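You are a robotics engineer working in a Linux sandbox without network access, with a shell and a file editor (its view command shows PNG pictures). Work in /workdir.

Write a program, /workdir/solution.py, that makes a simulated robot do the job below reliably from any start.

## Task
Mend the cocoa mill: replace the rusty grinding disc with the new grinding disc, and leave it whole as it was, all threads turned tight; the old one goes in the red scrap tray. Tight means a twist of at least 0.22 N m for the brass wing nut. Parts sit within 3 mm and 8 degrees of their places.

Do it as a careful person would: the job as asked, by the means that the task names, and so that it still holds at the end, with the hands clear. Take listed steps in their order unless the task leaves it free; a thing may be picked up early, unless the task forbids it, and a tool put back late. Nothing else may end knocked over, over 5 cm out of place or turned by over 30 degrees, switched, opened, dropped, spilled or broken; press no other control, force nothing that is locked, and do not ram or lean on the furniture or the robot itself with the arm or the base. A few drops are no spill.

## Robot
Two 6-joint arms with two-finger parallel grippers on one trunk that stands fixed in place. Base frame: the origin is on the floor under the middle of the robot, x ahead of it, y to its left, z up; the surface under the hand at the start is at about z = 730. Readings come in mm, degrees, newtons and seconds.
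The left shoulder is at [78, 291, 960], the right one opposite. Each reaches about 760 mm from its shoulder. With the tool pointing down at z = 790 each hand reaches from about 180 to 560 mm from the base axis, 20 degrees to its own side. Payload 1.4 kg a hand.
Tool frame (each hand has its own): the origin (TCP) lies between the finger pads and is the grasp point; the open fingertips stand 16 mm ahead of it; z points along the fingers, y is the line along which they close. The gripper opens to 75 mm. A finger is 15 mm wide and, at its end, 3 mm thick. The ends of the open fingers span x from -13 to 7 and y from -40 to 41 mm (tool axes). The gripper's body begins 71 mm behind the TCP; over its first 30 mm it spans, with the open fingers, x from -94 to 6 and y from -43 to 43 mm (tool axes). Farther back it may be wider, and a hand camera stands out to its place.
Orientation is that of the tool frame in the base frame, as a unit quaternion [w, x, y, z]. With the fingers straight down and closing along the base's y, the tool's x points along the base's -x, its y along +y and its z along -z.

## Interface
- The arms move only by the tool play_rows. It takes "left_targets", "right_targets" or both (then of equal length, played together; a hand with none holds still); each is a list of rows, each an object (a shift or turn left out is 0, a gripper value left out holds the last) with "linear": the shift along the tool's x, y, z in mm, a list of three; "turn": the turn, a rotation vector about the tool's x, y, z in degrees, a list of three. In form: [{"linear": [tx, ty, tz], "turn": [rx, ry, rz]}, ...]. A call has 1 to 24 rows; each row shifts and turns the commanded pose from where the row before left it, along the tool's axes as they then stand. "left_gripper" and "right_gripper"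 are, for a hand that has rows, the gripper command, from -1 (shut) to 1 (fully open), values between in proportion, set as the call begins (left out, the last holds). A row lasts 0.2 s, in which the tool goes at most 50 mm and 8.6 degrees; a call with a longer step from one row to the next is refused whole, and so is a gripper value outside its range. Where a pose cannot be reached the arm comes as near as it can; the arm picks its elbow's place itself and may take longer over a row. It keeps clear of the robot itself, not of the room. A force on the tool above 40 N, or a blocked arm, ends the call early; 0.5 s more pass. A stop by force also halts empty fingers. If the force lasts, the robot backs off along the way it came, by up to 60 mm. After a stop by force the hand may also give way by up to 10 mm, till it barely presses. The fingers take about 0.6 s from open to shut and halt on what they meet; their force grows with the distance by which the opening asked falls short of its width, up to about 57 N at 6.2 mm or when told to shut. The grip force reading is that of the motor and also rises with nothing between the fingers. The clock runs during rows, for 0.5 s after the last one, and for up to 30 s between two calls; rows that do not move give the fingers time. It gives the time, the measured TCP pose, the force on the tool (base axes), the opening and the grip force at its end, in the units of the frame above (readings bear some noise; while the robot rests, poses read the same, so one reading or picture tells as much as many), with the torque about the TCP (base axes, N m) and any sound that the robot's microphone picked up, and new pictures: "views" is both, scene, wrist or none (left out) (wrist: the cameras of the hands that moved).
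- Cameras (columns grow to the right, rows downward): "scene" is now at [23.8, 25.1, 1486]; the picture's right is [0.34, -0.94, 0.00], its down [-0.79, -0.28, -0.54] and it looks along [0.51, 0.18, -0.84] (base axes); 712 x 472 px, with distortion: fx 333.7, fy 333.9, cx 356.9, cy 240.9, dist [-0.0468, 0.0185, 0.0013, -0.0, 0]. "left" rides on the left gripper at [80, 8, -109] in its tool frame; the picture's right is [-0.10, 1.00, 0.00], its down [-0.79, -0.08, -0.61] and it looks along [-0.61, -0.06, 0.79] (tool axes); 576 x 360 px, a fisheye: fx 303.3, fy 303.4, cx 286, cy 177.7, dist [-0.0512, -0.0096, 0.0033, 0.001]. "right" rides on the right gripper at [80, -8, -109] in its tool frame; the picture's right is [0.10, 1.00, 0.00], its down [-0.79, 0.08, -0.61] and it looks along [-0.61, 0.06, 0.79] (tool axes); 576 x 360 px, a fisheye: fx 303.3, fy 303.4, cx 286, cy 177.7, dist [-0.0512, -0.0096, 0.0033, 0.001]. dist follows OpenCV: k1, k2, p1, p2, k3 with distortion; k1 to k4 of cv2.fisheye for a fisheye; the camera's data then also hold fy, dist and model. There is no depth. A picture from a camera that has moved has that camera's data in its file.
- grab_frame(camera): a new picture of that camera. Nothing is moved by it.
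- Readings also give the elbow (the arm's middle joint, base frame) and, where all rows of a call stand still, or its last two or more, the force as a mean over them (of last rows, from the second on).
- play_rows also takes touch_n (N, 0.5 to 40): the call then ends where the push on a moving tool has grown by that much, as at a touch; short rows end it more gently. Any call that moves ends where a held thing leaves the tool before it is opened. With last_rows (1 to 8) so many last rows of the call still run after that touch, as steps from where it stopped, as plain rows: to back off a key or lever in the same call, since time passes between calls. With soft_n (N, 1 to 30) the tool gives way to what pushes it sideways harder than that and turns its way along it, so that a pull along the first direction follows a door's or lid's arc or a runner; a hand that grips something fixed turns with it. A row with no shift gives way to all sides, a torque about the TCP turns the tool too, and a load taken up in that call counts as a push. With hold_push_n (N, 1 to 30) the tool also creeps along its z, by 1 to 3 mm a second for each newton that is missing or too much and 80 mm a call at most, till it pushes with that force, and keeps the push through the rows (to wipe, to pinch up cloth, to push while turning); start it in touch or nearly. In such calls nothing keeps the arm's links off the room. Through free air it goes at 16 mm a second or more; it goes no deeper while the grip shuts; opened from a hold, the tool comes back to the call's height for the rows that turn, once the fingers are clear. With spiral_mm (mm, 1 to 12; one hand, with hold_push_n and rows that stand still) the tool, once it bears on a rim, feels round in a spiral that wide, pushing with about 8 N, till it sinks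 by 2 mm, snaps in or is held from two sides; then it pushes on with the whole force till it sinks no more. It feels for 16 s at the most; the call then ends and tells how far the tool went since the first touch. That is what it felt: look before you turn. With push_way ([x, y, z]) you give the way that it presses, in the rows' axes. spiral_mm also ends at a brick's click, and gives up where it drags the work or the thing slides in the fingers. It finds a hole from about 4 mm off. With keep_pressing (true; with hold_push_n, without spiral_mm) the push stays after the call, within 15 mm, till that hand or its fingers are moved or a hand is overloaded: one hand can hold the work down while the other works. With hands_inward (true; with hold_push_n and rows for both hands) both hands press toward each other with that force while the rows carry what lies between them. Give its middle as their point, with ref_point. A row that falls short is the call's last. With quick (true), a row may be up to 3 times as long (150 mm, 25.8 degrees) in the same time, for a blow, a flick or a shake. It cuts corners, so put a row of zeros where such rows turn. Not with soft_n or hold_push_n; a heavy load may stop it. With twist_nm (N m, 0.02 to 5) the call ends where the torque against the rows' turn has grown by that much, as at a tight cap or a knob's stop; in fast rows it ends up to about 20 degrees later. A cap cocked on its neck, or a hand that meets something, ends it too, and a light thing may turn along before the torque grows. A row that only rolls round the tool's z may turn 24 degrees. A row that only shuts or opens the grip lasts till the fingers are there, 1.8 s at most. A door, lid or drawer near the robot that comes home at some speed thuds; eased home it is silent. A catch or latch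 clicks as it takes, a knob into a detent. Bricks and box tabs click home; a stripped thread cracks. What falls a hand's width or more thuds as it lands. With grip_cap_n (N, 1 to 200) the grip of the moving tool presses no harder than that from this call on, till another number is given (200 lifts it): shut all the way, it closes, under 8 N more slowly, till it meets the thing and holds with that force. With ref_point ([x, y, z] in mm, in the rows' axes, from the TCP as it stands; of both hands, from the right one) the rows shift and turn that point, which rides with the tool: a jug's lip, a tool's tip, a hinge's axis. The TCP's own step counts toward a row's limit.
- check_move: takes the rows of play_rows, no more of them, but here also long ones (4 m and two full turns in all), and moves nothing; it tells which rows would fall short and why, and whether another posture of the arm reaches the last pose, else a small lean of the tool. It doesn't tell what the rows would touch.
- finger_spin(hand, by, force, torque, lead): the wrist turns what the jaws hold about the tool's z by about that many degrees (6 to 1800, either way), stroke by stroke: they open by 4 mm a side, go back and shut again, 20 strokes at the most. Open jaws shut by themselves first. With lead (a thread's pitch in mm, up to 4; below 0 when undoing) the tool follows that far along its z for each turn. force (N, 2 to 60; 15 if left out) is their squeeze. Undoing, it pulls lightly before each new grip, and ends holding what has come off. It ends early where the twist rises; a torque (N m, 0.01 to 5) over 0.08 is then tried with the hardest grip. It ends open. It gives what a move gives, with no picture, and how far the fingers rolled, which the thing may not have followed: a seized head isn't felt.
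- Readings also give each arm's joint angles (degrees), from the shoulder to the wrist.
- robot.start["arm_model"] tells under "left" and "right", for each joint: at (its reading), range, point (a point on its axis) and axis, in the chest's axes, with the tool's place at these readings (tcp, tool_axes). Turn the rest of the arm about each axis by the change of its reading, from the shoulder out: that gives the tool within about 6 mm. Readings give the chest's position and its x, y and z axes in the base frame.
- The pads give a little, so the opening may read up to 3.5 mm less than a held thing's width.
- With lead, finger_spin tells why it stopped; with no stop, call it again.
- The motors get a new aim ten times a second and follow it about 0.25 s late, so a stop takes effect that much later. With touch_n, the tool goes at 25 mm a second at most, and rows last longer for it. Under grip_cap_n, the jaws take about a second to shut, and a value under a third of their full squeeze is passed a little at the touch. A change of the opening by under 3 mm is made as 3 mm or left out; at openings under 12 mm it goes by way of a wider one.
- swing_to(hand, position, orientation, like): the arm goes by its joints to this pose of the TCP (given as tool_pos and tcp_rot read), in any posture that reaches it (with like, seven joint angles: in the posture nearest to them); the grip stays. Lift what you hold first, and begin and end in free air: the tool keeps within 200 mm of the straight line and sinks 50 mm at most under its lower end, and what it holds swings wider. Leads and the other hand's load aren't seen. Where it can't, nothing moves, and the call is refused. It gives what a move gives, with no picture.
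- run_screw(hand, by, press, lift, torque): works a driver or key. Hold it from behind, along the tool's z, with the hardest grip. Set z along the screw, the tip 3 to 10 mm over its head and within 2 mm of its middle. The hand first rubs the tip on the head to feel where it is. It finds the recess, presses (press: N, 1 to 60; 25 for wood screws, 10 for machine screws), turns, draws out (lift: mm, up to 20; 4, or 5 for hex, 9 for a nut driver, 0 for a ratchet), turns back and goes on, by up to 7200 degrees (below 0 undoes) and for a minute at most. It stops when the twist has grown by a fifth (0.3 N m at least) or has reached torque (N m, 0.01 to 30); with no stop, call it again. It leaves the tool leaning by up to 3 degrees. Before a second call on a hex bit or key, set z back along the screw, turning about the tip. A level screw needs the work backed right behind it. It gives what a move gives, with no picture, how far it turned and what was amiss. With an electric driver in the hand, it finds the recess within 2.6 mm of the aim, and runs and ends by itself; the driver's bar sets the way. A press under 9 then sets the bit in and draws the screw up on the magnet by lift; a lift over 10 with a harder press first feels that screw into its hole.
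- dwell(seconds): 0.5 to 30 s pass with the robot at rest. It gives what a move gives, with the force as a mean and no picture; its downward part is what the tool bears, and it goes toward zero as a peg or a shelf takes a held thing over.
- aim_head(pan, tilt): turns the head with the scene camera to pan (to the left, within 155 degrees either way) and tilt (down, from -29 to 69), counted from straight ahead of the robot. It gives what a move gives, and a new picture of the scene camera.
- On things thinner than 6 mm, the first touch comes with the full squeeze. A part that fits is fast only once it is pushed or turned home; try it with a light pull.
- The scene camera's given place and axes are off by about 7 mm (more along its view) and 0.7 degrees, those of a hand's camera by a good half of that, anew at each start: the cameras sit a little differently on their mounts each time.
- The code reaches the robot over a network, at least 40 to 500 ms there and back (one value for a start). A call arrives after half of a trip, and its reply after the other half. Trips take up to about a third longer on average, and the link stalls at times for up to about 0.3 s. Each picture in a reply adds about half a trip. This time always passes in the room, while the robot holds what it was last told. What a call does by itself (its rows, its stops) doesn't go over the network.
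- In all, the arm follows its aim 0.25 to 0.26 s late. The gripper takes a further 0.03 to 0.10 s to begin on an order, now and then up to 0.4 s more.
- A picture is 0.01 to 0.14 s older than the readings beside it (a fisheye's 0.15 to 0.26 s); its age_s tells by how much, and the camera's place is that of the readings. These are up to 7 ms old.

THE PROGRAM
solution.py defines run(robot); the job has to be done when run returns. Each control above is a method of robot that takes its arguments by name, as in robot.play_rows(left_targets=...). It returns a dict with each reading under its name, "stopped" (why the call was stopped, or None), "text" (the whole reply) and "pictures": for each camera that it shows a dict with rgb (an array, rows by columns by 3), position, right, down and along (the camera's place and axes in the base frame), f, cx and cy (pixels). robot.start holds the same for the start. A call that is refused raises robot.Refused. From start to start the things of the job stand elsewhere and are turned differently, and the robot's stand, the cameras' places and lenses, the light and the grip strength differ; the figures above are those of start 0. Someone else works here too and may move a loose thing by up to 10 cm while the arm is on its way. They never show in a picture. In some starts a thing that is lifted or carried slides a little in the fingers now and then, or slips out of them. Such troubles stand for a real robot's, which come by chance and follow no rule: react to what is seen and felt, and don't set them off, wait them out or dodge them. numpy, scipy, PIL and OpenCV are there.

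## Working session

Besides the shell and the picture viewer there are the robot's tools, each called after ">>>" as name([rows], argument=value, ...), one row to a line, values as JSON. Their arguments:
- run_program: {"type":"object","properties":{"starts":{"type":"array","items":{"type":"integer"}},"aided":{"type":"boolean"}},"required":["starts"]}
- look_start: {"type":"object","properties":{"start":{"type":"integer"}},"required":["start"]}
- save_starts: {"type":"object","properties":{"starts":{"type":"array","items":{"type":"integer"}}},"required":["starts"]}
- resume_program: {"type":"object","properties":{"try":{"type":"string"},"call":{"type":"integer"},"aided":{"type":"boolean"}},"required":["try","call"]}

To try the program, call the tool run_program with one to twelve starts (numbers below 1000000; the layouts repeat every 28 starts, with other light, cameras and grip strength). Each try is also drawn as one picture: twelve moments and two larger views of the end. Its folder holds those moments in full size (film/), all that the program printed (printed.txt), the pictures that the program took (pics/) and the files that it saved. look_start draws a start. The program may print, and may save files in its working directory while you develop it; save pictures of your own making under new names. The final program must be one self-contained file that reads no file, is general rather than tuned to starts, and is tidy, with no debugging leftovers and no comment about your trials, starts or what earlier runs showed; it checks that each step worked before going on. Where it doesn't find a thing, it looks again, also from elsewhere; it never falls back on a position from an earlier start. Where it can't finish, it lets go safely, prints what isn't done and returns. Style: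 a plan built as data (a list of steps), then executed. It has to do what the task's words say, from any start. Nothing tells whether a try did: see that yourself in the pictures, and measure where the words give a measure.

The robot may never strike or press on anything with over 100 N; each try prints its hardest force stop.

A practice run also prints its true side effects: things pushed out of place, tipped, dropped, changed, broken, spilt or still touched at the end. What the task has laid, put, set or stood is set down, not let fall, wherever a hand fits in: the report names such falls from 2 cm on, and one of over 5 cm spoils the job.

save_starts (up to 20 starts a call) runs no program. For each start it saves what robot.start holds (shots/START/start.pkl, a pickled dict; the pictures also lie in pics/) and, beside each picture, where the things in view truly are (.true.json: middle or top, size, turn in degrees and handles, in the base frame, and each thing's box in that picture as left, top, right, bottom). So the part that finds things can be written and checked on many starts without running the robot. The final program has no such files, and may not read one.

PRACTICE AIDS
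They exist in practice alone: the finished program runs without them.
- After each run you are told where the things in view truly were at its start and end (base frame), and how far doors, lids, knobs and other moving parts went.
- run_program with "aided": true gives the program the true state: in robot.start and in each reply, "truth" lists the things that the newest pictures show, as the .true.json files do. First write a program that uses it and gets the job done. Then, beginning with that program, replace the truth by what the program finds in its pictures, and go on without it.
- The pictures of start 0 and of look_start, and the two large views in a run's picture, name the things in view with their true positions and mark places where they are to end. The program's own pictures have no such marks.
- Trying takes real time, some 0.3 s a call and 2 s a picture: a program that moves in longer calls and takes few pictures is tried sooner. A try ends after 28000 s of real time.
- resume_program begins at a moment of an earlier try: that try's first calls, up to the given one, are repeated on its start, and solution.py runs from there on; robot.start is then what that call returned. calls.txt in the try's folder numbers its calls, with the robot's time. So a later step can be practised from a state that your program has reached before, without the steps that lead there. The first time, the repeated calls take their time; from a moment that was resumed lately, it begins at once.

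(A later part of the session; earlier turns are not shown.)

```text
truly, parts that move: pink gift box left inner wall turns from 90 (shut) to 0 (open) degrees: 0 at the start, 0 to 0 on the way, 0 at the end; pink gift box left wall top turns from 90 (shut) to 0 (open) degrees: 0 at the start, 0 to 0 on the way, 0 at the end; pink gift box left front ear turns from 90 (shut) to 0 (open) degrees: -0 at the start, -0 to -0 on the way, -0 at the end; pink gift box left outer wall turns from 90 (shut) to 0 (open) degrees: -0 at the start, -0 to -0 on the way, -0 at the end; pink gift box left back ear turns from 90 (shut) to 0 (open) degrees: 0 at the start, 0 to 0 on the way, 0 at the end; pink gift box left lid wing turns from 90 (shut) to 0 (open) degrees: 0 at the start, 0 to 0 on the way, 0 at the end; pink gift box front wall turns from 90 (shut) to 0 (open) degrees: 0 at the start, 0 to 0 on the way, 0 at the end; pink gift box back wall turns from 90 (shut) to 0 (open) degrees: -0 at the start, -0 to -0 on the way, -0 at the end
Could not screw on the first wing nut: the first wing nut has been moved
The first wing nut bears a twist of 0.37 N m.
The second wing nut bears a twist of 0.33 N m.
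The first wing nut bears a twist of 0.36 N m.
The mill is mended.

start 151: the program ran to its end; ended at 1863 s after 805 calls; force stops 0; side effects: none; picture: runs/044_start151/film.png
truly, at the start (base frame, mm): new grinding disc middle [593.0, -47.0, 742.0], turned 10.0 degrees; mill bridge middle [440.0, 61.0, 819.0], turned -90.0 degrees; brass wing nut middle [440.0, 125.0, 830.0], turned -90.0 degrees; brass wing nut middle [440.0, -3.0, 830.0], turned -90.0 degrees; rusty grinding disc middle [440.0, 61.0, 788.0], turned -90.0 degrees; red scrap tray top [440.0, 236.0, 734.0], turned -90.0 degrees; quince paste middle [340.0, -169.0, 739.0], turned 174.0 degrees; red scrap tray middle [440.0, 236.0, 741.0], turned -90.0 degrees; pink gift box left inner wall middle [370.0, -246.0, 731.0], turned to 0.0 degrees (shut 90.0, open 0.0); pink gift box left wall top middle [370.0, -274.0, 731.0], turned to 0.0 degrees (shut 90.0, open 0.0); pink gift box left front ear middle [292.0, -307.0, 731.0], turned to -0.0 degrees (shut 90.0, open 0.0); amaranth bar middle [480.0, -179.0, 739.0], turned -173.0 degrees; pink gift box left outer wall middle [370.0, -302.0, 731.0], turned to -0.0 degrees (shut 90.0, open 0.0); pink gift box left back ear middle [448.0, -307.0, 731.0], turned to 0.0 degrees (shut 90.0, open 0.0); pink gift box front wall middle [291.0, -414.0, 731.0], turned to 0.0 degrees (shut 90.0, open 0.0); pink gift box middle [370.0, -414.0, 731.0], turned -90.0 degrees
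truly, at the end (base frame, mm): new grinding disc middle [440.0, 61.0, 788.0], turned 5.0 degrees; mill bridge middle [440.0, 60.0, 819.0], turned -90.0 degrees; brass wing nut middle [440.0, 125.0, 830.0], turned 20.0 degrees; brass wing nut middle [440.0, -3.0, 830.0], turned -97.0 degrees; rusty grinding disc middle [442.0, 235.0, 746.0], turned -68.0 degrees; red scrap tray top [440.0, 236.0, 734.0], turned -90.0 degrees; pink gift box front wall middle [291.0, -414.0, 731.0], turned to 0.0 degrees (shut 90.0, open 0.0); pink gift box left front ear middle [292.0, -307.0, 731.0], turned to -0.0 degrees (shut 90.0, open 0.0); pink gift box middle [370.0, -414.0, 731.0], turned -90.0 degrees; pink gift box right front ear middle [292.0, -521.0, 731.0], turned to -0.0 degrees (shut 90.0, open 0.0); pink gift box left outer wall middle [370.0, -302.0, 731.0], turned to -0.0 degrees (shut 90.0, open 0.0); pink gift box left wall top middle [370.0, -274.0, 731.0], turned to 0.0 degrees (shut 90.0, open 0.0); pink gift box right outer wall middle [370.0, -526.0, 731.0], turned to -0.0 degrees (shut 90.0, open 0.0); pink gift box left inner wall middle [370.0, -246.0, 731.0], turned to 0.0 degrees (shut 90.0, open 0.0); pink gift box back wall middle [450.0, -414.0, 731.0], turned to -0.0 degrees (shut 90.0, open 0.0); pink gift box right wall top middle [370.0, -554.0, 731.0], turned to 0.0 degrees (shut 90.0, open 0.0)
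truly, parts that move: pink gift box left inner wall turns from 90 (shut) to 0 (open) degrees: 0 at the start, 0 to 0 on the way, 0 at the end; pink gift box left wall top turns from 90 (shut) to 0 (open) degrees: 0 at the start, 0 to 0 on the way, 0 at the end; pink gift box left front ear turns from 90 (shut) to 0 (open) degrees: -0 at the start, -0 to -0 on the way, -0 at the end; pink gift box left outer wall turns from 90 (shut) to 0 (open) degrees: -0 at the start, -0 to -0 on the way, -0 at the end; pink gift box left back ear turns from 90 (shut) to 0 (open) degrees: 0 at the start, 0 to 0 on the way, 0 at the end; pink gift box front wall turns from 90 (shut) to 0 (open) degrees: 0 at the start, 0 to 0 on the way, 0 at the end; pink gift box right front ear turns from 90 (shut) to 0 (open) degrees: -0 at the start, -0 to -0 on the way, -0 at the end; pink gift box right outer wall turns from 90 (shut) to 0 (open) degrees: -0 at the start, -0 to -0 on the way, -0 at the end
The first wing nut bears a twist of 0.33 N m.
The second wing nut bears a twist of 0.33 N m.
The first wing nut bears a twist of 0.33 N m.
The mill is mended.

start 210: the program ran to its end; ended at 2184 s after 869 calls; force stops 0; side effects: none; picture: runs/044_start210/film.png
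truly, at the start (base frame, mm): new grinding disc middle [619.0, -280.0, 742.0], turned -6.0 degrees; mill bridge middle [490.0, -139.0, 819.0], turned -90.0 degrees; brass wing nut middle [490.0, -75.0, 830.0], turned -90.0 degrees; brass wing nut middle [490.0, -203.0, 830.0], turned -90.0 degrees; rusty grinding disc middle [490.0, -139.0, 788.0], turned -90.0 degrees; red scrap tray top [490.0, 36.0, 734.0], turned -90.0 degrees; quince paste middle [390.0, -369.0, 739.0], turned 174.0 degrees; red scrap tray middle [490.0, 36.0, 741.0], turned -90.0 degrees; pink gift box left inner wall middle [420.0, -446.0, 731.0], turned to 0.0 degrees (shut 90.0, open 0.0); amaranth bar middle [530.0, -379.0, 739.0], turned -173.0 degrees; pink gift box left wall top middle [420.0, -474.0, 731.0], turned to 0.0 degrees (shut 90.0, open 0.0); pink gift box left front ear middle [342.0, -507.0, 731.0], turned to -0.0 degrees (shut 90.0, open 0.0); pink gift box left outer wall middle [420.0, -502.0, 731.0], turned to -0.0 degrees (shut 90.0, open 0.0); pink gift box left back ear middle [498.0, -507.0, 731.0], turned to 0.0 degrees (shut 90.0, open 0.0)
truly, at the end (base frame, mm): new grinding disc middle [490.0, -139.0, 788.0], turned 1.0 degrees; mill bridge middle [490.0, -138.0, 819.0], turned -90.0 degrees; brass wing nut middle [490.0, -75.0, 830.0], turned 35.0 degrees; brass wing nut middle [490.0, -203.0, 830.0], turned 59.0 degrees; rusty grinding disc middle [493.0, 41.0, 746.0], turned -72.0 degrees; red scrap tray top [490.0, 36.0, 734.0], turned -90.0 degrees; quince paste middle [390.0, -369.0, 739.0], turned 174.0 degrees; pink gift box left front ear middle [342.0, -507.0, 731.0], turned to -0.0 degrees (shut 90.0, open 0.0); pink gift box left inner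 wall middle [420.0, -446.0, 731.0], turned to 0.0 degrees (shut 90.0, open 0.0); pink gift box left wall top middle [420.0, -474.0, 731.0], turned to 0.0 degrees (shut 90.0, open 0.0); pink gift box left outer wall middle [420.0, -502.0, 731.0], turned to -0.0 degrees (shut 90.0, open 0.0); pink gift box front wall middle [341.0, -614.0, 731.0], turned to 0.0 degrees (shut 90.0, open 0.0); pink gift box left back ear middle [498.0, -507.0, 731.0], turned to 0.0 degrees (shut 90.0, open 0.0); pink gift box middle [420.0, -614.0, 731.0], turned -90.0 degrees; amaranth bar middle [530.0, -379.0, 739.0], turned -173.0 degrees; pink gift box back wall middle [500.0, -614.0, 731.0], turned to -0.0 degrees (shut 90.0, open 0.0)
truly, parts that move: pink gift box left inner wall turns from 90 (shut) to 0 (open) degrees: 0 at the start, 0 to 0 on the way, 0 at the end; pink gift box left wall top turns from 90 (shut) to 0 (open) degrees: 0 at the start, 0 to 0 on the way, 0 at the end; pink gift box left front ear turns from 90 (shut) to 0 (open) degrees: -0 at the start, -0 to -0 on the way, -0 at the end; pink gift box left outer wall turns from 90 (shut) to 0 (open) degrees: -0 at the start, -0 to -0 on the way, -0 at the end; pink gift box left back ear turns from 90 (shut) to 0 (open) degrees: 0 at the start, 0 to 0 on the way, 0 at the end; pink gift box front wall turns from 90 (shut) to 0 (open) degrees: 0 at the start, 0 to 0 on the way, 0 at the end; pink gift box back wall turns from 90 (shut) to 0 (open) degrees: -0 at the start, -0 to -0 on the way, -0 at the end; pink gift box left lid wing turns from 90 (shut) to 0 (open) degrees: 0 at the start, 0 to 0 on the way, 0 at the end
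The first wing nut bears a twist of 0.38 N m.
The second wing nut bears a twist of 0.34 N m.
The first wing nut bears a twist of 0.34 N m.
The mill is mended.

start 354: the program ran to its end; ended at 1688 s after 836 calls; force stops 0; side effects: none; picture: runs/044_start354/film.png
truly, at the start (base frame, mm): new grinding disc middle [536.0, -9.0, 742.0], turned 66.0 degrees; mill bridge middle [390.0, 61.0, 819.0], turned -90.0 degrees; brass wing nut middle [390.0, 125.0, 830.0], turned -90.0 degrees; brass wing nut middle [390.0, -3.0, 830.0], turned -90.0 degrees; rusty grinding disc middle [390.0, 61.0, 788.0], turned -90.0 degrees; red scrap tray top [390.0, 236.0, 734.0], turned -90.0 degrees; pink gift box middle [320.0, -414.0, 731.0], turned -90.0 degrees; pink gift box front wall middle [241.0, -414.0, 731.0], turned to 0.0 degrees (shut 90.0, open 0.0); pink gift box right front ear middle [242.0, -521.0, 731.0], turned to -0.0 degrees (shut 90.0, open 0.0); pink gift box right outer wall middle [320.0, -526.0, 731.0], turned to -0.0 degrees (shut 90.0, open 0.0); pink gift box back wall middle [400.0, -414.0, 731.0], turned to -0.0 degrees (shut 90.0, open 0.0); red scrap tray middle [390.0, 236.0, 741.0], turned -90.0 degrees; pink gift box left front ear middle [242.0, -307.0, 731.0], turned to -0.0 degrees (shut 90.0, open 0.0); pink gift box left outer wall middle [320.0, -302.0, 731.0], turned to -0.0 degrees (shut 90.0, open 0.0); pink gift box right wall top middle [320.0, -554.0, 731.0], turned to 0.0 degrees (shut 90.0, open 0.0); pink gift box right back ear middle [398.0, -521.0, 731.0], turned to 0.0 degrees (shut 90.0, open 0.0)
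truly, at the end (base frame, mm): new grinding disc middle [390.0, 61.0, 788.0], turned 91.0 degrees; mill bridge middle [390.0, 62.0, 819.0], turned -90.0 degrees; brass wing nut middle [390.0, 125.0, 830.0], turned 21.0 degrees; brass wing nut middle [390.0, -3.0, 830.0], turned 4.0 degrees; rusty grinding disc middle [391.0, 234.0, 746.0], turned -64.0 degrees; red scrap tray top [390.0, 236.0, 734.0], turned -90.0 degrees; pink gift box front wall middle [241.0, -414.0, 731.0], turned to 0.0 degrees (shut 90.0, open 0.0); pink gift box middle [320.0, -414.0, 731.0], turned -90.0 degrees; pink gift box left front ear middle [242.0, -307.0, 731.0], turned to -0.0 degrees (shut 90.0, open 0.0); pink gift box left outer wall middle [320.0, -302.0, 731.0], turned to -0.0 degrees (shut 90.0, open 0.0); pink gift box right front ear middle [242.0, -521.0, 731.0], turned to -0.0 degrees (shut 90.0, open 0.0); pink gift box left wall top middle [320.0, -274.0, 731.0], turned to 0.0 degrees (shut 90.0, open 0.0); pink gift box right outer wall middle [320.0, -526.0, 731.0], turned to -0.0 degrees (shut 90.0, open 0.0); pink gift box back wall middle [400.0, -414.0, 731.0], turned to -0.0 degrees (shut 90.0, open 0.0); pink gift box left inner wall middle [320.0, -246.0, 731.0], turned to 0.0 degrees (shut 90.0, open 0.0); pink gift box right wall top middle [320.0, -554.0, 731.0], turned to 0.0 degrees (shut 90.0, open 0.0)
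truly, parts that move: pink gift box front wall turns from 90 (shut) to 0 (open) degrees: 0 at the start, 0 to 0 on the way, 0 at the end; pink gift box right front ear turns from 90 (shut) to 0 (open) degrees: -0 at the start, -0 to -0 on the way, -0 at the end; pink gift box right outer wall turns from 90 (shut) to 0 (open) degrees: -0 at the start, -0 to -0 on the way, -0 at the end; pink gift box back wall turns from 90 (shut) to 0 (open) degrees: -0 at the start, -0 to -0 on the way, -0 at the end; pink gift box left front ear turns from 90 (shut) to 0 (open) degrees: -0 at the start, -0 to -0 on the way, -0 at the end; pink gift box left outer wall turns from 90 (shut) to 0 (open) degrees: -0 at the start, -0 to -0 on the way, -0 at the end; pink gift box right wall top turns from 90 (shut) to 0 (open) degrees: 0 at the start, 0 to 0 on the way, 0 at the end; pink gift box right back ear turns from 90 (shut) to 0 (open) degrees: 0 at the start, 0 to 0 on the way, 0 at the end
The first wing nut bears a twist of 0.34 N m.
The second wing nut bears a twist of 0.33 N m.
The first wing nut bears a twist of 0.36 N m.
The mill is mended.

start 469: the program ran to its end; ended at 1990 s after 826 calls; force stops 0; side effects: none; picture: runs/044_start469/film.png
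truly, at the start (base frame, mm): new grinding disc middle [509.0, -135.0, 742.0], turned -20.0 degrees; mill bridge middle [390.0, -39.0, 819.0], turned -90.0 degrees; brass wing nut middle [390.0, 25.0, 830.0], turned -90.0 degrees; brass wing nut middle [390.0, -103.0, 830.0], turned -90.0 degrees; rusty grinding disc middle [390.0, -39.0, 788.0], turned -90.0 degrees; red scrap tray top [426.0, 117.0, 734.0], turned -24.0 degrees; quince paste middle [290.0, -269.0, 739.0], turned 174.0 degrees; red scrap tray middle [426.0, 117.0, 741.0], turned -24.0 degrees; amaranth bar middle [430.0, -279.0, 739.0], turned -173.0 degrees; pink gift box left inner wall middle [320.0, -346.0, 731.0], turned to 0.0 degrees (shut 90.0, open 0.0); pink gift box left wall top middle [320.0, -374.0, 731.0], turned to 0.0 degrees (shut 90.0, open 0.0); pink gift box left outer wall middle [320.0, -402.0, 731.0], turned to -0.0 degrees (shut 90.0, open 0.0); pink gift box left front ear middle [242.0, -407.0, 731.0], turned to -0.0 degrees (shut 90.0, open 0.0); pink gift box left back ear middle [398.0, -407.0, 731.0], turned to 0.0 degrees (shut 90.0, open 0.0); pink gift box left lid wing middle [480.0, -417.0, 731.0], turned to 0.0 degrees (shut 90.0, open 0.0); pink gift box middle [320.0, -514.0, 731.0], turned -90.0 degrees
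truly, at the end (base frame, mm): new grinding disc middle [390.0, -39.0, 788.0], turned 5.0 degrees; mill bridge middle [390.0, -38.0, 819.0], turned -90.0 degrees; brass wing nut middle [390.0, 25.0, 830.0], turned 9.0 degrees; brass wing nut middle [390.0, -103.0, 830.0], turned 75.0 degrees; rusty grinding disc middle [427.0, 115.0, 746.0], turned -70.0 degrees; red scrap tray top [426.0, 117.0, 734.0], turned -24.0 degrees; pink gift box left front ear middle [242.0, -407.0, 731.0], turned to -0.0 degrees (shut 90.0, open 0.0); pink gift box left outer wall middle [320.0, -402.0, 731.0], turned to -0.0 degrees (shut 90.0, open 0.0); pink gift box left wall top middle [320.0, -374.0, 731.0], turned to 0.0 degrees (shut 90.0, open 0.0); pink gift box left inner wall middle [320.0, -346.0, 731.0], turned to 0.0 degrees (shut 90.0, open 0.0); pink gift box front wall middle [241.0, -514.0, 731.0], turned to 0.0 degrees (shut 90.0, open 0.0); quince paste middle [290.0, -269.0, 739.0], turned 174.0 degrees; pink gift box middle [320.0, -514.0, 731.0], turned -90.0 degrees; pink gift box left back ear middle [398.0, -407.0, 731.0], turned to 0.0 degrees (shut 90.0, open 0.0); pink gift box back wall middle [399.0, -514.0, 731.0], turned to -0.0 degrees (shut 90.0, open 0.0); amaranth bar middle [430.0, -279.0, 739.0], turned -173.0 degrees
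truly, parts that move: pink gift box left inner wall turns from 90 (shut) to 0 (open) degrees: 0 at the start, 0 to 0 on the way, 0 at the end; pink gift box left wall top turns from 90 (shut) to 0 (open) degrees: 0 at the start, 0 to 0 on the way, 0 at the end; pink gift box left outer wall turns from 90 (shut) to 0 (open) degrees: -0 at the start, -0 to -0 on the way, -0 at the end; pink gift box left front ear turns from 90 (shut) to 0 (open) degrees: -0 at the start, -0 to -0 on the way, -0 at the end; pink gift box left back ear turns from 90 (shut) to 0 (open) degrees: 0 at the start, 0 to 0 on the way, 0 at the end; pink gift box left lid wing turns from 90 (shut) to 0 (open) degrees: 0 at the start, 0 to 0 on the way, 0 at the end; pink gift box front wall turns from 90 (shut) to 0 (open) degrees: 0 at the start, 0 to 0 on the way, 0 at the end; pink gift box back wall turns from 90 (shut) to 0 (open) degrees: -0 at the start, -0 to -0 on the way, -0 at the end
Could not take off the second wing nut: stopped in row 4 (right hand): the held thing left the tool; the commanded pose is now the measured one
The first wing nut bears a twist of 0.36 N m.
The second wing nut bears a twist of 0.37 N m.
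The first wing nut bears a twist of 0.35 N m.
The mill is mended.

start 612: the program ran to its end; ended at 1778 s after 827 calls; force stops 0; side effects: none; picture: runs/044_start612/film.png
truly, at the start (base frame, mm): new grinding disc middle [579.0, -94.0, 742.0], turned 97.0 degrees; mill bridge middle [440.0, 61.0, 819.0], turned -90.0 degrees; brass wing nut middle [440.0, 125.0, 830.0], turned -90.0 degrees; brass wing nut middle [440.0, -3.0, 830.0], turned -90.0 degrees; rusty grinding disc middle [440.0, 61.0, 788.0], turned -90.0 degrees; red scrap tray top [440.0, 236.0, 734.0], turned -90.0 degrees; red scrap tray middle [440.0, 236.0, 741.0], turned -90.0 degrees; quince paste middle [340.0, -169.0, 739.0], turned 174.0 degrees; pink gift box left inner wall middle [370.0, -246.0, 731.0], turned to 0.0 degrees (shut 90.0, open 0.0); pink gift box left wall top middle [370.0, -274.0, 731.0], turned to 0.0 degrees (shut 90.0, open 0.0); amaranth bar middle [480.0, -179.0, 739.0], turned -173.0 degrees; pink gift box left front ear middle [292.0, -307.0, 731.0], turned to -0.0 degrees (shut 90.0, open 0.0); pink gift box left outer wall middle [370.0, -302.0, 731.0], turned to -0.0 degrees (shut 90.0, open 0.0); pink gift box left back ear middle [448.0, -307.0, 731.0], turned to 0.0 degrees (shut 90.0, open 0.0); pink gift box front wall middle [291.0, -414.0, 731.0], turned to 0.0 degrees (shut 90.0, open 0.0)
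truly, at the end (base frame, mm): new grinding disc middle [440.0, 61.0, 788.0], turned 93.0 degrees; mill bridge middle [440.0, 62.0, 819.0], turned -90.0 degrees; brass wing nut middle [440.0, 125.0, 830.0], turned 27.0 degrees; brass wing nut middle [440.0, -3.0, 830.0], turned -97.0 degrees; rusty grinding disc middle [441.0, 234.0, 746.0], turned -67.0 degrees; red scrap tray top [440.0, 236.0, 734.0], turned -90.0 degrees; pink gift box front wall middle [291.0, -414.0, 731.0], turned to 0.0 degrees (shut 90.0, open 0.0); pink gift box left front ear middle [292.0, -307.0, 731.0], turned to -0.0 degrees (shut 90.0, open 0.0); pink gift box middle [370.0, -414.0, 731.0], turned -90.0 degrees; pink gift box right front ear middle [292.0, -521.0, 731.0], turned to -0.0 degrees (shut 90.0, open 0.0); pink gift box left outer wall middle [370.0, -302.0, 731.0], turned to -0.0 degrees (shut 90.0, open 0.0); pink gift box right outer wall middle [370.0, -526.0, 731.0], turned to -0.0 degrees (shut 90.0, open 0.0); pink gift box left wall top middle [370.0, -274.0, 731.0], turned to 0.0 degrees (shut 90.0, open 0.0); pink gift box right wall top middle [370.0, -554.0, 731.0], turned to 0.0 degrees (shut 90.0, open 0.0); pink gift box left inner wall middle [370.0, -246.0, 731.0], turned to 0.0 degrees (shut 90.0, open 0.0); pink gift box back wall middle [450.0, -414.0, 731.0], turned to -0.0 degrees (shut 90.0, open 0.0)
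truly, parts that move: pink gift box left inner wall turns from 90 (shut) to 0 (open) degrees: 0 at the start, 0 to 0 on the way, 0 at the end; pink gift box left wall top turns from 90 (shut) to 0 (open) degrees: 0 at the start, 0 to 0 on the way, 0 at the end; pink gift box left front ear turns from 90 (shut) to 0 (open) degrees: -0 at the start, -0 to -0 on the way, -0 at the end; pink gift box left outer wall turns from 90 (shut) to 0 (open) degrees: -0 at the start, -0 to -0 on the way, -0 at the end; pink gift box left back ear turns from 90 (shut) to 0 (open) degrees: 0 at the start, 0 to 0 on the way, 0 at the end; pink gift box front wall turns from 90 (shut) to 0 (open) degrees: 0 at the start, 0 to 0 on the way, 0 at the end; pink gift box right front ear turns from 90 (shut) to 0 (open) degrees: -0 at the start, -0 to -0 on the way, -0 at the end; pink gift box right outer wall turns from 90 (shut) to 0 (open) degrees: -0 at the start, -0 to -0 on the way, -0 at the end
The first wing nut bears a twist of 0.33 N m.
The second wing nut bears a twist of 0.35 N m.
The first wing nut bears a twist of 0.33 N m.
The mill is mended.

start 1035: the program ran to its end; ended at 2454 s after 1134 calls; force stops 0; side effects: none; picture: runs/044_start1035/film.png
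truly, at the start (base frame, mm): new grinding disc middle [399.0, -168.0, 742.0], turned -53.0 degrees; mill bridge middle [490.0, -39.0, 819.0], turned -90.0 degrees; brass wing nut middle [490.0, 25.0, 830.0], turned -90.0 degrees; brass wing nut middle [490.0, -103.0, 830.0], turned -90.0 degrees; rusty grinding disc middle [490.0, -39.0, 788.0], turned -90.0 degrees; red scrap tray top [490.0, 136.0, 734.0], turned -90.0 degrees; quince paste middle [390.0, -269.0, 739.0], turned 174.0 degrees; red scrap tray middle [490.0, 136.0, 741.0], turned -90.0 degrees; pink gift box left inner wall middle [420.0, -346.0, 731.0], turned to 0.0 degrees (shut 90.0, open 0.0); amaranth bar middle [530.0, -279.0, 739.0], turned -173.0 degrees; pink gift box left wall top middle [420.0, -374.0, 731.0], turned to 0.0 degrees (shut 90.0, open 0.0); pink gift box left front ear middle [342.0, -407.0, 731.0], turned to -0.0 degrees (shut 90.0, open 0.0); pink gift box left outer wall middle [420.0, -402.0, 731.0], turned to -0.0 degrees (shut 90.0, open 0.0); pink gift box left back ear middle [498.0, -407.0, 731.0], turned to 0.0 degrees (shut 90.0, open 0.0)
truly, at the end (base frame, mm): new grinding disc middle [490.0, -39.0, 788.0], turned 4.0 degrees; mill bridge middle [490.0, -40.0, 819.0], turned -90.0 degrees; brass wing nut middle [490.0, 25.0, 830.0], turned -8.0 degrees; brass wing nut middle [490.0, -103.0, 830.0], turned 68.0 degrees; rusty grinding disc middle [496.0, 135.0, 746.0], turned -73.0 degrees; red scrap tray top [490.0, 136.0, 734.0], turned -90.0 degrees; pink gift box left front ear middle [342.0, -407.0, 731.0], turned to -0.0 degrees (shut 90.0, open 0.0); pink gift box front wall middle [341.0, -514.0, 731.0], turned to 0.0 degrees (shut 90.0,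 open 0.0); pink gift box left outer wall middle [420.0, -402.0, 731.0], turned to -0.0 degrees (shut 90.0, open 0.0); pink gift box left wall top middle [420.0, -374.0, 731.0], turned to 0.0 degrees (shut 90.0, open 0.0); pink gift box left inner wall middle [420.0, -346.0, 731.0], turned to 0.0 degrees (shut 90.0, open 0.0); quince paste middle [390.0, -269.0, 739.0], turned 174.0 degrees; pink gift box middle [420.0, -514.0, 731.0], turned -90.0 degrees; pink gift box left back ear middle [498.0, -407.0, 731.0], turned to 0.0 degrees (shut 90.0, open 0.0); pink gift box right front ear middle [342.0, -621.0, 731.0], turned to -0.0 degrees (shut 90.0, open 0.0); pink gift box back wall middle [499.0, -514.0, 731.0], turned to -0.0 degrees (shut 90.0, open 0.0)
truly, parts that move: pink gift box left inner wall turns from 90 (shut) to 0 (open) degrees: 0 at the start, 0 to 0 on the way, 0 at the end; pink gift box left wall top turns from 90 (shut) to 0 (open) degrees: 0 at the start, 0 to 0 on the way, 0 at the end; pink gift box left front ear turns from 90 (shut) to 0 (open) degrees: -0 at the start, -0 to -0 on the way, -0 at the end; pink gift box left outer wall turns from 90 (shut) to 0 (open) degrees: -0 at the start, -0 to -0 on the way, -0 at the end; pink gift box left back ear turns from 90 (shut) to 0 (open) degrees: 0 at the start, 0 to 0 on the way, 0 at the end; pink gift box front wall turns from 90 (shut) to 0 (open) degrees: 0 at the start, 0 to 0 on the way, 0 at the end; pink gift box right front ear turns from 90 (shut) to 0 (open) degrees: -0 at the start, -0 to -0 on the way, -0 at the end; pink gift box back wall turns from 90 (shut) to 0 (open) degrees: -0 at the start, -0 to -0 on the way, -0 at the end
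The first wing nut bears a twist of 0.38 N m.
The second wing nut bears a twist of 0.33 N m.
The first wing nut bears a twist of 0.33 N m.
The mill is mended.

start 2803: the program ran to its end; ended at 2022 s after 817 calls; force stops 0; side effects: none; picture: runs/044_start2803/film.png
truly, at the start (base frame, mm): new grinding disc middle [547.0, -132.0, 742.0], turned 78.0 degrees; mill bridge middle [390.0, 11.0, 819.0], turned -90.0 degrees; brass wing nut middle [390.0, 75.0, 830.0], turned -90.0 degrees; brass wing nut middle [390.0, -53.0, 830.0], turned -90.0 degrees; rusty grinding disc middle [390.0, 11.0, 788.0], turned -90.0 degrees; red scrap tray top [390.0, 186.0, 734.0], turned -90.0 degrees; quince paste middle [290.0, -219.0, 739.0], turned 174.0 degrees; red scrap tray middle [390.0, 186.0, 741.0], turned -90.0 degrees; amaranth bar middle [430.0, -229.0, 739.0], turned -173.0 degrees; pink gift box left inner wall middle [320.0, -296.0, 731.0], turned to 0.0 degrees (shut 90.0, open 0.0); pink gift box left wall top middle [320.0, -324.0, 731.0], turned to 0.0 degrees (shut 90.0, open 0.0); pink gift box left outer wall middle [320.0, -352.0, 731.0], turned to -0.0 degrees (shut 90.0, open 0.0); pink gift box left front ear middle [242.0, -357.0, 731.0], turned to -0.0 degrees (shut 90.0, open 0.0); pink gift box left back ear middle [398.0, -357.0, 731.0], turned to 0.0 degrees (shut 90.0, open 0.0); pink gift box left lid wing middle [480.0, -367.0, 731.0], turned to 0.0 degrees (shut 90.0, open 0.0); pink gift box middle [320.0, -464.0, 731.0], turned -90.0 degrees
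truly, at the end (base frame, mm): new grinding disc middle [389.0, 11.0, 788.0], turned 91.0 degrees; mill bridge middle [390.0, 12.0, 819.0], turned -90.0 degrees; brass wing nut middle [390.0, 75.0, 830.0], turned 13.0 degrees; brass wing nut middle [390.0, -53.0, 830.0], turned -99.0 degrees; rusty grinding disc middle [392.0, 183.0, 746.0], turned -69.0 degrees; red scrap tray top [390.0, 186.0, 734.0], turned -90.0 degrees; pink gift box left front ear middle [242.0, -357.0, 731.0], turned to -0.0 degrees (shut 90.0, open 0.0); pink gift box front wall middle [241.0, -464.0, 731.0], turned to 0.0 degrees (shut 90.0, open 0.0); pink gift box left outer wall middle [320.0, -352.0, 731.0], turned to -0.0 degrees (shut 90.0, open 0.0); pink gift box middle [320.0, -464.0, 731.0], turned -90.0 degrees; pink gift box left wall top middle [320.0, -324.0, 731.0], turned to 0.0 degrees (shut 90.0, open 0.0); pink gift box left inner wall middle [320.0, -296.0, 731.0], turned to 0.0 degrees (shut 90.0, open 0.0); pink gift box left back ear middle [398.0, -357.0, 731.0], turned to 0.0 degrees (shut 90.0, open 0.0); pink gift box back wall middle [400.0, -464.0, 731.0], turned to -0.0 degrees (shut 90.0, open 0.0); pink gift box right front ear middle [242.0, -571.0, 731.0], turned to -0.0 degrees (shut 90.0, open 0.0); quince paste middle [290.0, -219.0, 739.0], turned 174.0 degrees
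truly, parts that move: pink gift box left inner wall turns from 90 (shut) to 0 (open) degrees: 0 at the start, 0 to 0 on the way, 0 at the end; pink gift box left wall top turns from 90 (shut) to 0 (open) degrees: 0 at the start, 0 to 0 on the way, 0 at the end; pink gift box left outer wall turns from 90 (shut) to 0 (open) degrees: -0 at the start, -0 to -0 on the way, -0 at the end; pink gift box left front ear turns from 90 (shut) to 0 (open) degrees: -0 at the start, -0 to -0 on the way, -0 at the end; pink gift box left back ear turns from 90 (shut) to 0 (open) degrees: 0 at the start, 0 to 0 on the way, 0 at the end; pink gift box left lid wing turns from 90 (shut) to 0 (open) degrees: 0 at the start, 0 to 0 on the way, 0 at the end; pink gift box front wall turns from 90 (shut) to 0 (open) degrees: 0 at the start, 0 to 0 on the way, 0 at the end; pink gift box back wall turns from 90 (shut) to 0 (open) degrees: -0 at the start, -0 to -0 on the way, -0 at the end
The first wing nut bears a twist of 0.35 N m.
The second wing nut bears a twist of 0.35 N m.
The first wing nut bears a twist of 0.34 N m.
The mill is mended.

start 4041: the program ran to its end; ended at 1781 s after 881 calls; force stops 0; side effects: none; picture: runs/044_start4041/film.png
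truly, at the start (base frame, mm): new grinding disc middle [482.0, 48.0, 742.0], turned 12.0 degrees; mill bridge middle [340.0, 11.0, 819.0], turned -90.0 degrees; brass wing nut middle [340.0, 75.0, 830.0], turned -90.0 degrees; brass wing nut middle [340.0, -53.0, 830.0], turned -90.0 degrees; rusty grinding disc middle [340.0, 11.0, 788.0], turned -90.0 degrees; red scrap tray top [340.0, 186.0, 734.0], turned -90.0 degrees; red scrap tray middle [340.0, 186.0, 741.0], turned -90.0 degrees; quince paste middle [240.0, -219.0, 739.0], turned 174.0 degrees; amaranth bar middle [380.0, -229.0, 739.0], turned -173.0 degrees; pink gift box left inner wall middle [270.0, -296.0, 731.0], turned to 0.0 degrees (shut 90.0, open 0.0); pink gift box left wall top middle [270.0, -324.0, 731.0], turned to 0.0 degrees (shut 90.0, open 0.0); pink gift box left outer wall middle [270.0, -352.0, 731.0], turned to -0.0 degrees (shut 90.0, open 0.0); pink gift box left front ear middle [192.0, -357.0, 731.0], turned to -0.0 degrees (shut 90.0, open 0.0); pink gift box left back ear middle [348.0, -357.0, 731.0], turned to 0.0 degrees (shut 90.0, open 0.0); pink gift box left lid wing middle [430.0, -367.0, 731.0], turned to 0.0 degrees (shut 90.0, open 0.0)
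truly, at the end (base frame, mm): new grinding disc middle [340.0, 11.0, 788.0], turned 4.0 degrees; mill bridge middle [339.0, 11.0, 819.0], turned -90.0 degrees; brass wing nut middle [340.0, 75.0, 830.0], turned 9.0 degrees; brass wing nut middle [340.0, -53.0, 830.0], turned -96.0 degrees; rusty grinding disc middle [342.0, 183.0, 746.0], turned -98.0 degrees; red scrap tray top [340.0, 186.0, 734.0], turned -90.0 degrees; pink gift box left outer wall middle [270.0, -352.0, 731.0], turned to -0.0 degrees (shut 90.0, open 0.0); pink gift box left front ear middle [192.0, -357.0, 731.0], turned to -0.0 degrees (shut 90.0, open 0.0); pink gift box left wall top middle [270.0, -324.0, 731.0], turned to 0.0 degrees (shut 90.0, open 0.0); pink gift box middle [270.0, -464.0, 731.0], turned -90.0 degrees; pink gift box front wall middle [191.0, -464.0, 731.0], turned to 0.0 degrees (shut 90.0, open 0.0); pink gift box left inner wall middle [270.0, -296.0, 731.0], turned to 0.0 degrees (shut 90.0, open 0.0); pink gift box left back ear middle [348.0, -357.0, 731.0], turned to 0.0 degrees (shut 90.0, open 0.0); pink gift box back wall middle [350.0, -464.0, 731.0], turned to -0.0 degrees (shut 90.0, open 0.0); quince paste middle [240.0, -219.0, 739.0], turned 174.0 degrees; pink gift box left lid wing middle [430.0, -367.0, 731.0], turned to 0.0 degrees (shut 90.0, open 0.0)
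truly, parts that move: pink gift box left inner wall turns from 90 (shut) to 0 (open) degrees: 0 at the start, 0 to 0 on the way, 0 at the end; pink gift box left wall top turns from 90 (shut) to 0 (open) degrees: 0 at the start, 0 to 0 on the way, 0 at the end; pink gift box left outer wall turns from 90 (shut) to 0 (open) degrees: -0 at the start, -0 to -0 on the way, -0 at the end; pink gift box left front ear turns from 90 (shut) to 0 (open) degrees: -0 at the start, -0 to -0 on the way, -0 at the end; pink gift box left back ear turns from 90 (shut) to 0 (open) degrees: 0 at the start, 0 to 0 on the way, 0 at the end; pink gift box left lid wing turns from 90 (shut) to 0 (open) degrees: 0 at the start, 0 to 0 on the way, 0 at the end; pink gift box front wall turns from 90 (shut) to 0 (open) degrees: 0 at the start, 0 to 0 on the way, 0 at the end; pink gift box back wall turns from 90 (shut) to 0 (open) degrees: -0 at the start, -0 to -0 on the way, -0 at the end
Could not put the rusty disc in the scrap tray: stopped in row 11 (left hand): the held thing left the tool; the commanded pose is now the measured one
Could not put the rusty disc in the scrap tray: stopped in row 8 (left hand): the held thing left the tool; the commanded pose is now the measured one
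The first wing nut bears a twist of 0.33 N m.
The second wing nut bears a twist of 0.37 N m.
The first wing nut bears a twist of 0.35 N m.
The mill is mended.

start 7716: the program ran to its end; ended at 1701 s after 839 calls; force stops 0; side effects: none; picture: runs/044_start7716/film.png
truly, at the start (base frame, mm): new grinding disc middle [572.0, -167.0, 742.0], turned -77.0 degrees; mill bridge middle [440.0, -39.0, 819.0], turned -90.0 degrees; brass wing nut middle [440.0, 25.0, 830.0], turned -90.0 degrees; brass wing nut middle [440.0, -103.0, 830.0], turned -90.0 degrees; rusty grinding disc middle [440.0, -39.0, 788.0], turned -90.0 degrees; red scrap tray top [440.0, 136.0, 734.0], turned -90.0 degrees; quince paste middle [340.0, -269.0, 739.0], turned 174.0 degrees; red scrap tray middle [440.0, 136.0, 741.0], turned -90.0 degrees; pink gift box left inner wall middle [370.0, -346.0, 731.0], turned to 0.0 degrees (shut 90.0, open 0.0); amaranth bar middle [480.0, -279.0, 739.0], turned -173.0 degrees; pink gift box left wall top middle [370.0, -374.0, 731.0], turned to 0.0 degrees (shut 90.0, open 0.0); pink gift box left front ear middle [292.0, -407.0, 731.0], turned to -0.0 degrees (shut 90.0, open 0.0); pink gift box left outer wall middle [370.0, -402.0, 731.0], turned to -0.0 degrees (shut 90.0, open 0.0); pink gift box left back ear middle [448.0, -407.0, 731.0], turned to 0.0 degrees (shut 90.0, open 0.0); pink gift box left lid wing middle [530.0, -417.0, 731.0], turned to 0.0 degrees (shut 90.0, open 0.0); pink gift box front wall middle [291.0, -514.0, 731.0], turned to 0.0 degrees (shut 90.0, open 0.0)
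truly, at the end (base frame, mm): new grinding disc middle [440.0, -39.0, 788.0], turned -85.0 degrees; mill bridge middle [440.0, -38.0, 819.0], turned -90.0 degrees; brass wing nut middle [440.0, 25.0, 830.0], turned -41.0 degrees; brass wing nut middle [440.0, -103.0, 830.0], turned 70.0 degrees; rusty grinding disc middle [444.0, 137.0, 746.0], turned -73.0 degrees; red scrap tray top [440.0, 136.0, 734.0], turned -90.0 degrees; pink gift box left front ear middle [292.0, -407.0, 731.0], turned to -0.0 degrees (shut 90.0, open 0.0); pink gift box front wall middle [291.0, -514.0, 731.0], turned to 0.0 degrees (shut 90.0, open 0.0); pink gift box left outer wall middle [370.0, -402.0, 731.0], turned to -0.0 degrees (shut 90.0, open 0.0); pink gift box left wall top middle [370.0, -374.0, 731.0], turned to 0.0 degrees (shut 90.0, open 0.0); pink gift box left inner wall middle [370.0, -346.0, 731.0], turned to 0.0 degrees (shut 90.0, open 0.0); quince paste middle [340.0, -269.0, 739.0], turned 174.0 degrees; pink gift box middle [370.0, -514.0, 731.0], turned -90.0 degrees; pink gift box left back ear middle [448.0, -407.0, 731.0], turned to 0.0 degrees (shut 90.0, open 0.0); pink gift box right front ear middle [292.0, -621.0, 731.0], turned to -0.0 degrees (shut 90.0, open 0.0); pink gift box back wall middle [449.0, -514.0, 731.0], turned to -0.0 degrees (shut 90.0, open 0.0)
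truly, parts that move: pink gift box left inner wall turns from 90 (shut) to 0 (open) degrees: 0 at the start, 0 to 0 on the way, 0 at the end; pink gift box left wall top turns from 90 (shut) to 0 (open) degrees: 0 at the start, 0 to 0 on the way, 0 at the end; pink gift box left front ear turns from 90 (shut) to 0 (open) degrees: -0 at the start, -0 to -0 on the way, -0 at the end; pink gift box left outer wall turns from 90 (shut) to 0 (open) degrees: -0 at the start, -0 to -0 on the way, -0 at the end; pink gift box left back ear turns from 90 (shut) to 0 (open) degrees: 0 at the start, 0 to 0 on the way, 0 at the end; pink gift box left lid wing turns from 90 (shut) to 0 (open) degrees: 0 at the start, 0 to 0 on the way, 0 at the end; pink gift box front wall turns from 90 (shut) to 0 (open) degrees: 0 at the start, 0 to 0 on the way, 0 at the end; pink gift box right front ear turns from 90 (shut) to 0 (open) degrees: -0 at the start, -0 to -0 on the way, -0 at the end
The first wing nut bears a twist of 0.33 N m.
The second wing nut bears a twist of 0.33 N m.
The first wing nut bears a twist of 0.36 N m.
The mill is mended.
```

```bash
cd /workdir && cmp solution.py tmp/final_v8.py && echo unchanged; for s in 1035 210 57; do echo "start $s: $(cut -d' ' -f1-6 runs/044_start$s/calls.txt | grep -oE 'check_move|play_rows|grab_frame|swing_to|aim_head' | sort | uniq -c | tr '\n' ' ')"; done; cat runs/044_start*/printed.txt | grep -oE '0\.[0-9]+ N m' | sort | uniq -c | tr '\n' ' '
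```

```text
unchanged
start 1035:      13 aim_head      40 check_move     298 grab_frame     772 play_rows      11 swing_to 
start 210:      13 aim_head      30 check_move     204 grab_frame     612 play_rows      10 swing_to 
start 57:      13 aim_head      23 check_move     197 grab_frame     595 play_rows      11 swing_to 
      1 0.32 N m      13 0.33 N m       5 0.34 N m       6 0.35 N m       4 0.36 N m       3 0.37 N m       4 0.38 N m 
```

View /workdir/runs/044_start4041/film.png

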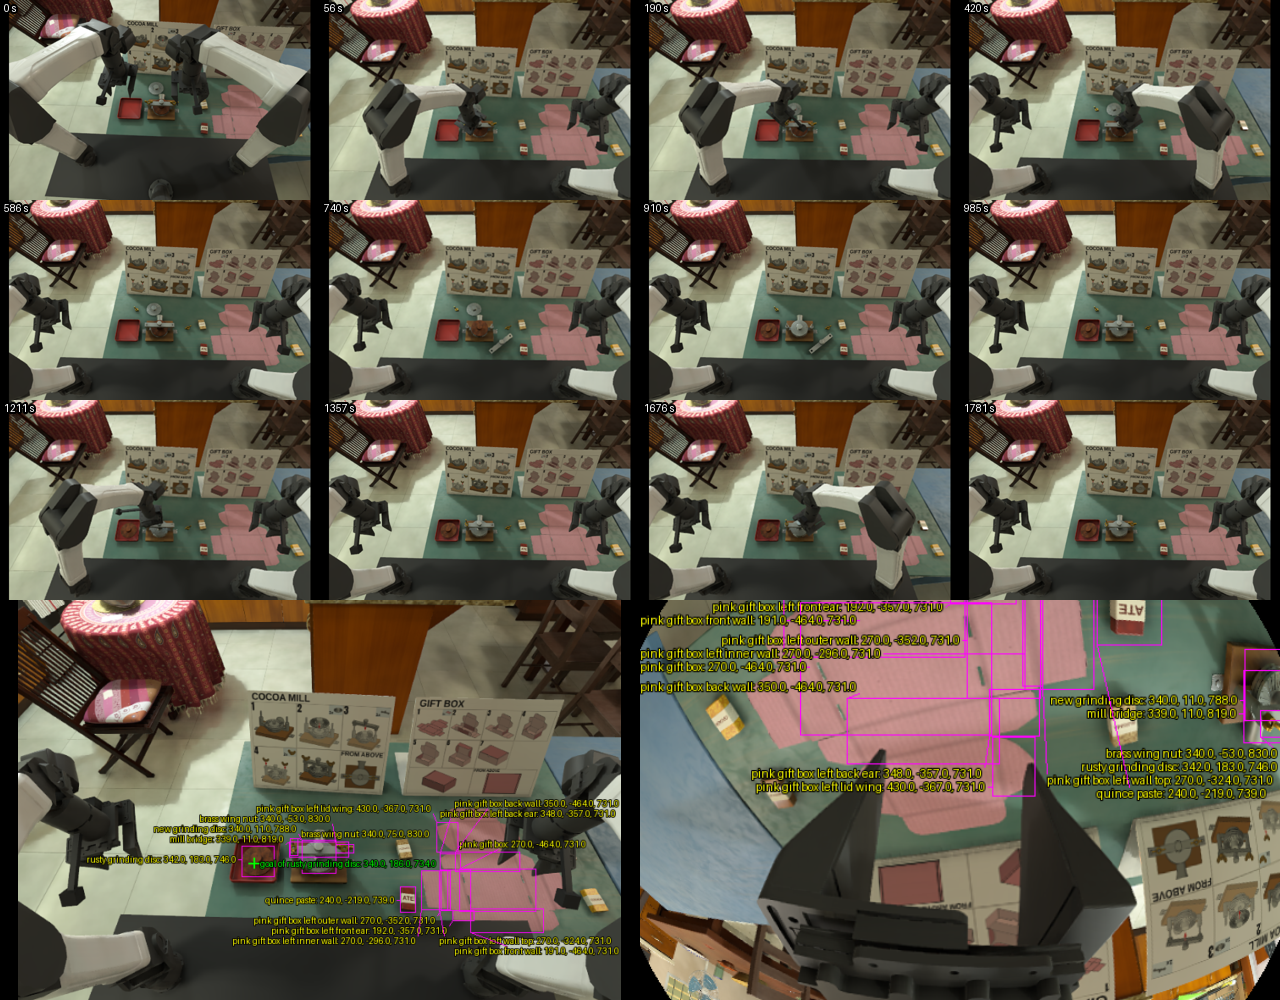

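```bash
cd /workdir && cmp solution.py tmp/final_v8.py && echo same && python3 -m py_compile solution.py && echo compiles && grep -nE "open\(|truth|pickle|imwrite|\.save\(" solution.py | head; wc -l solution.py
```

```text
same
compiles
2082 solution.py
```

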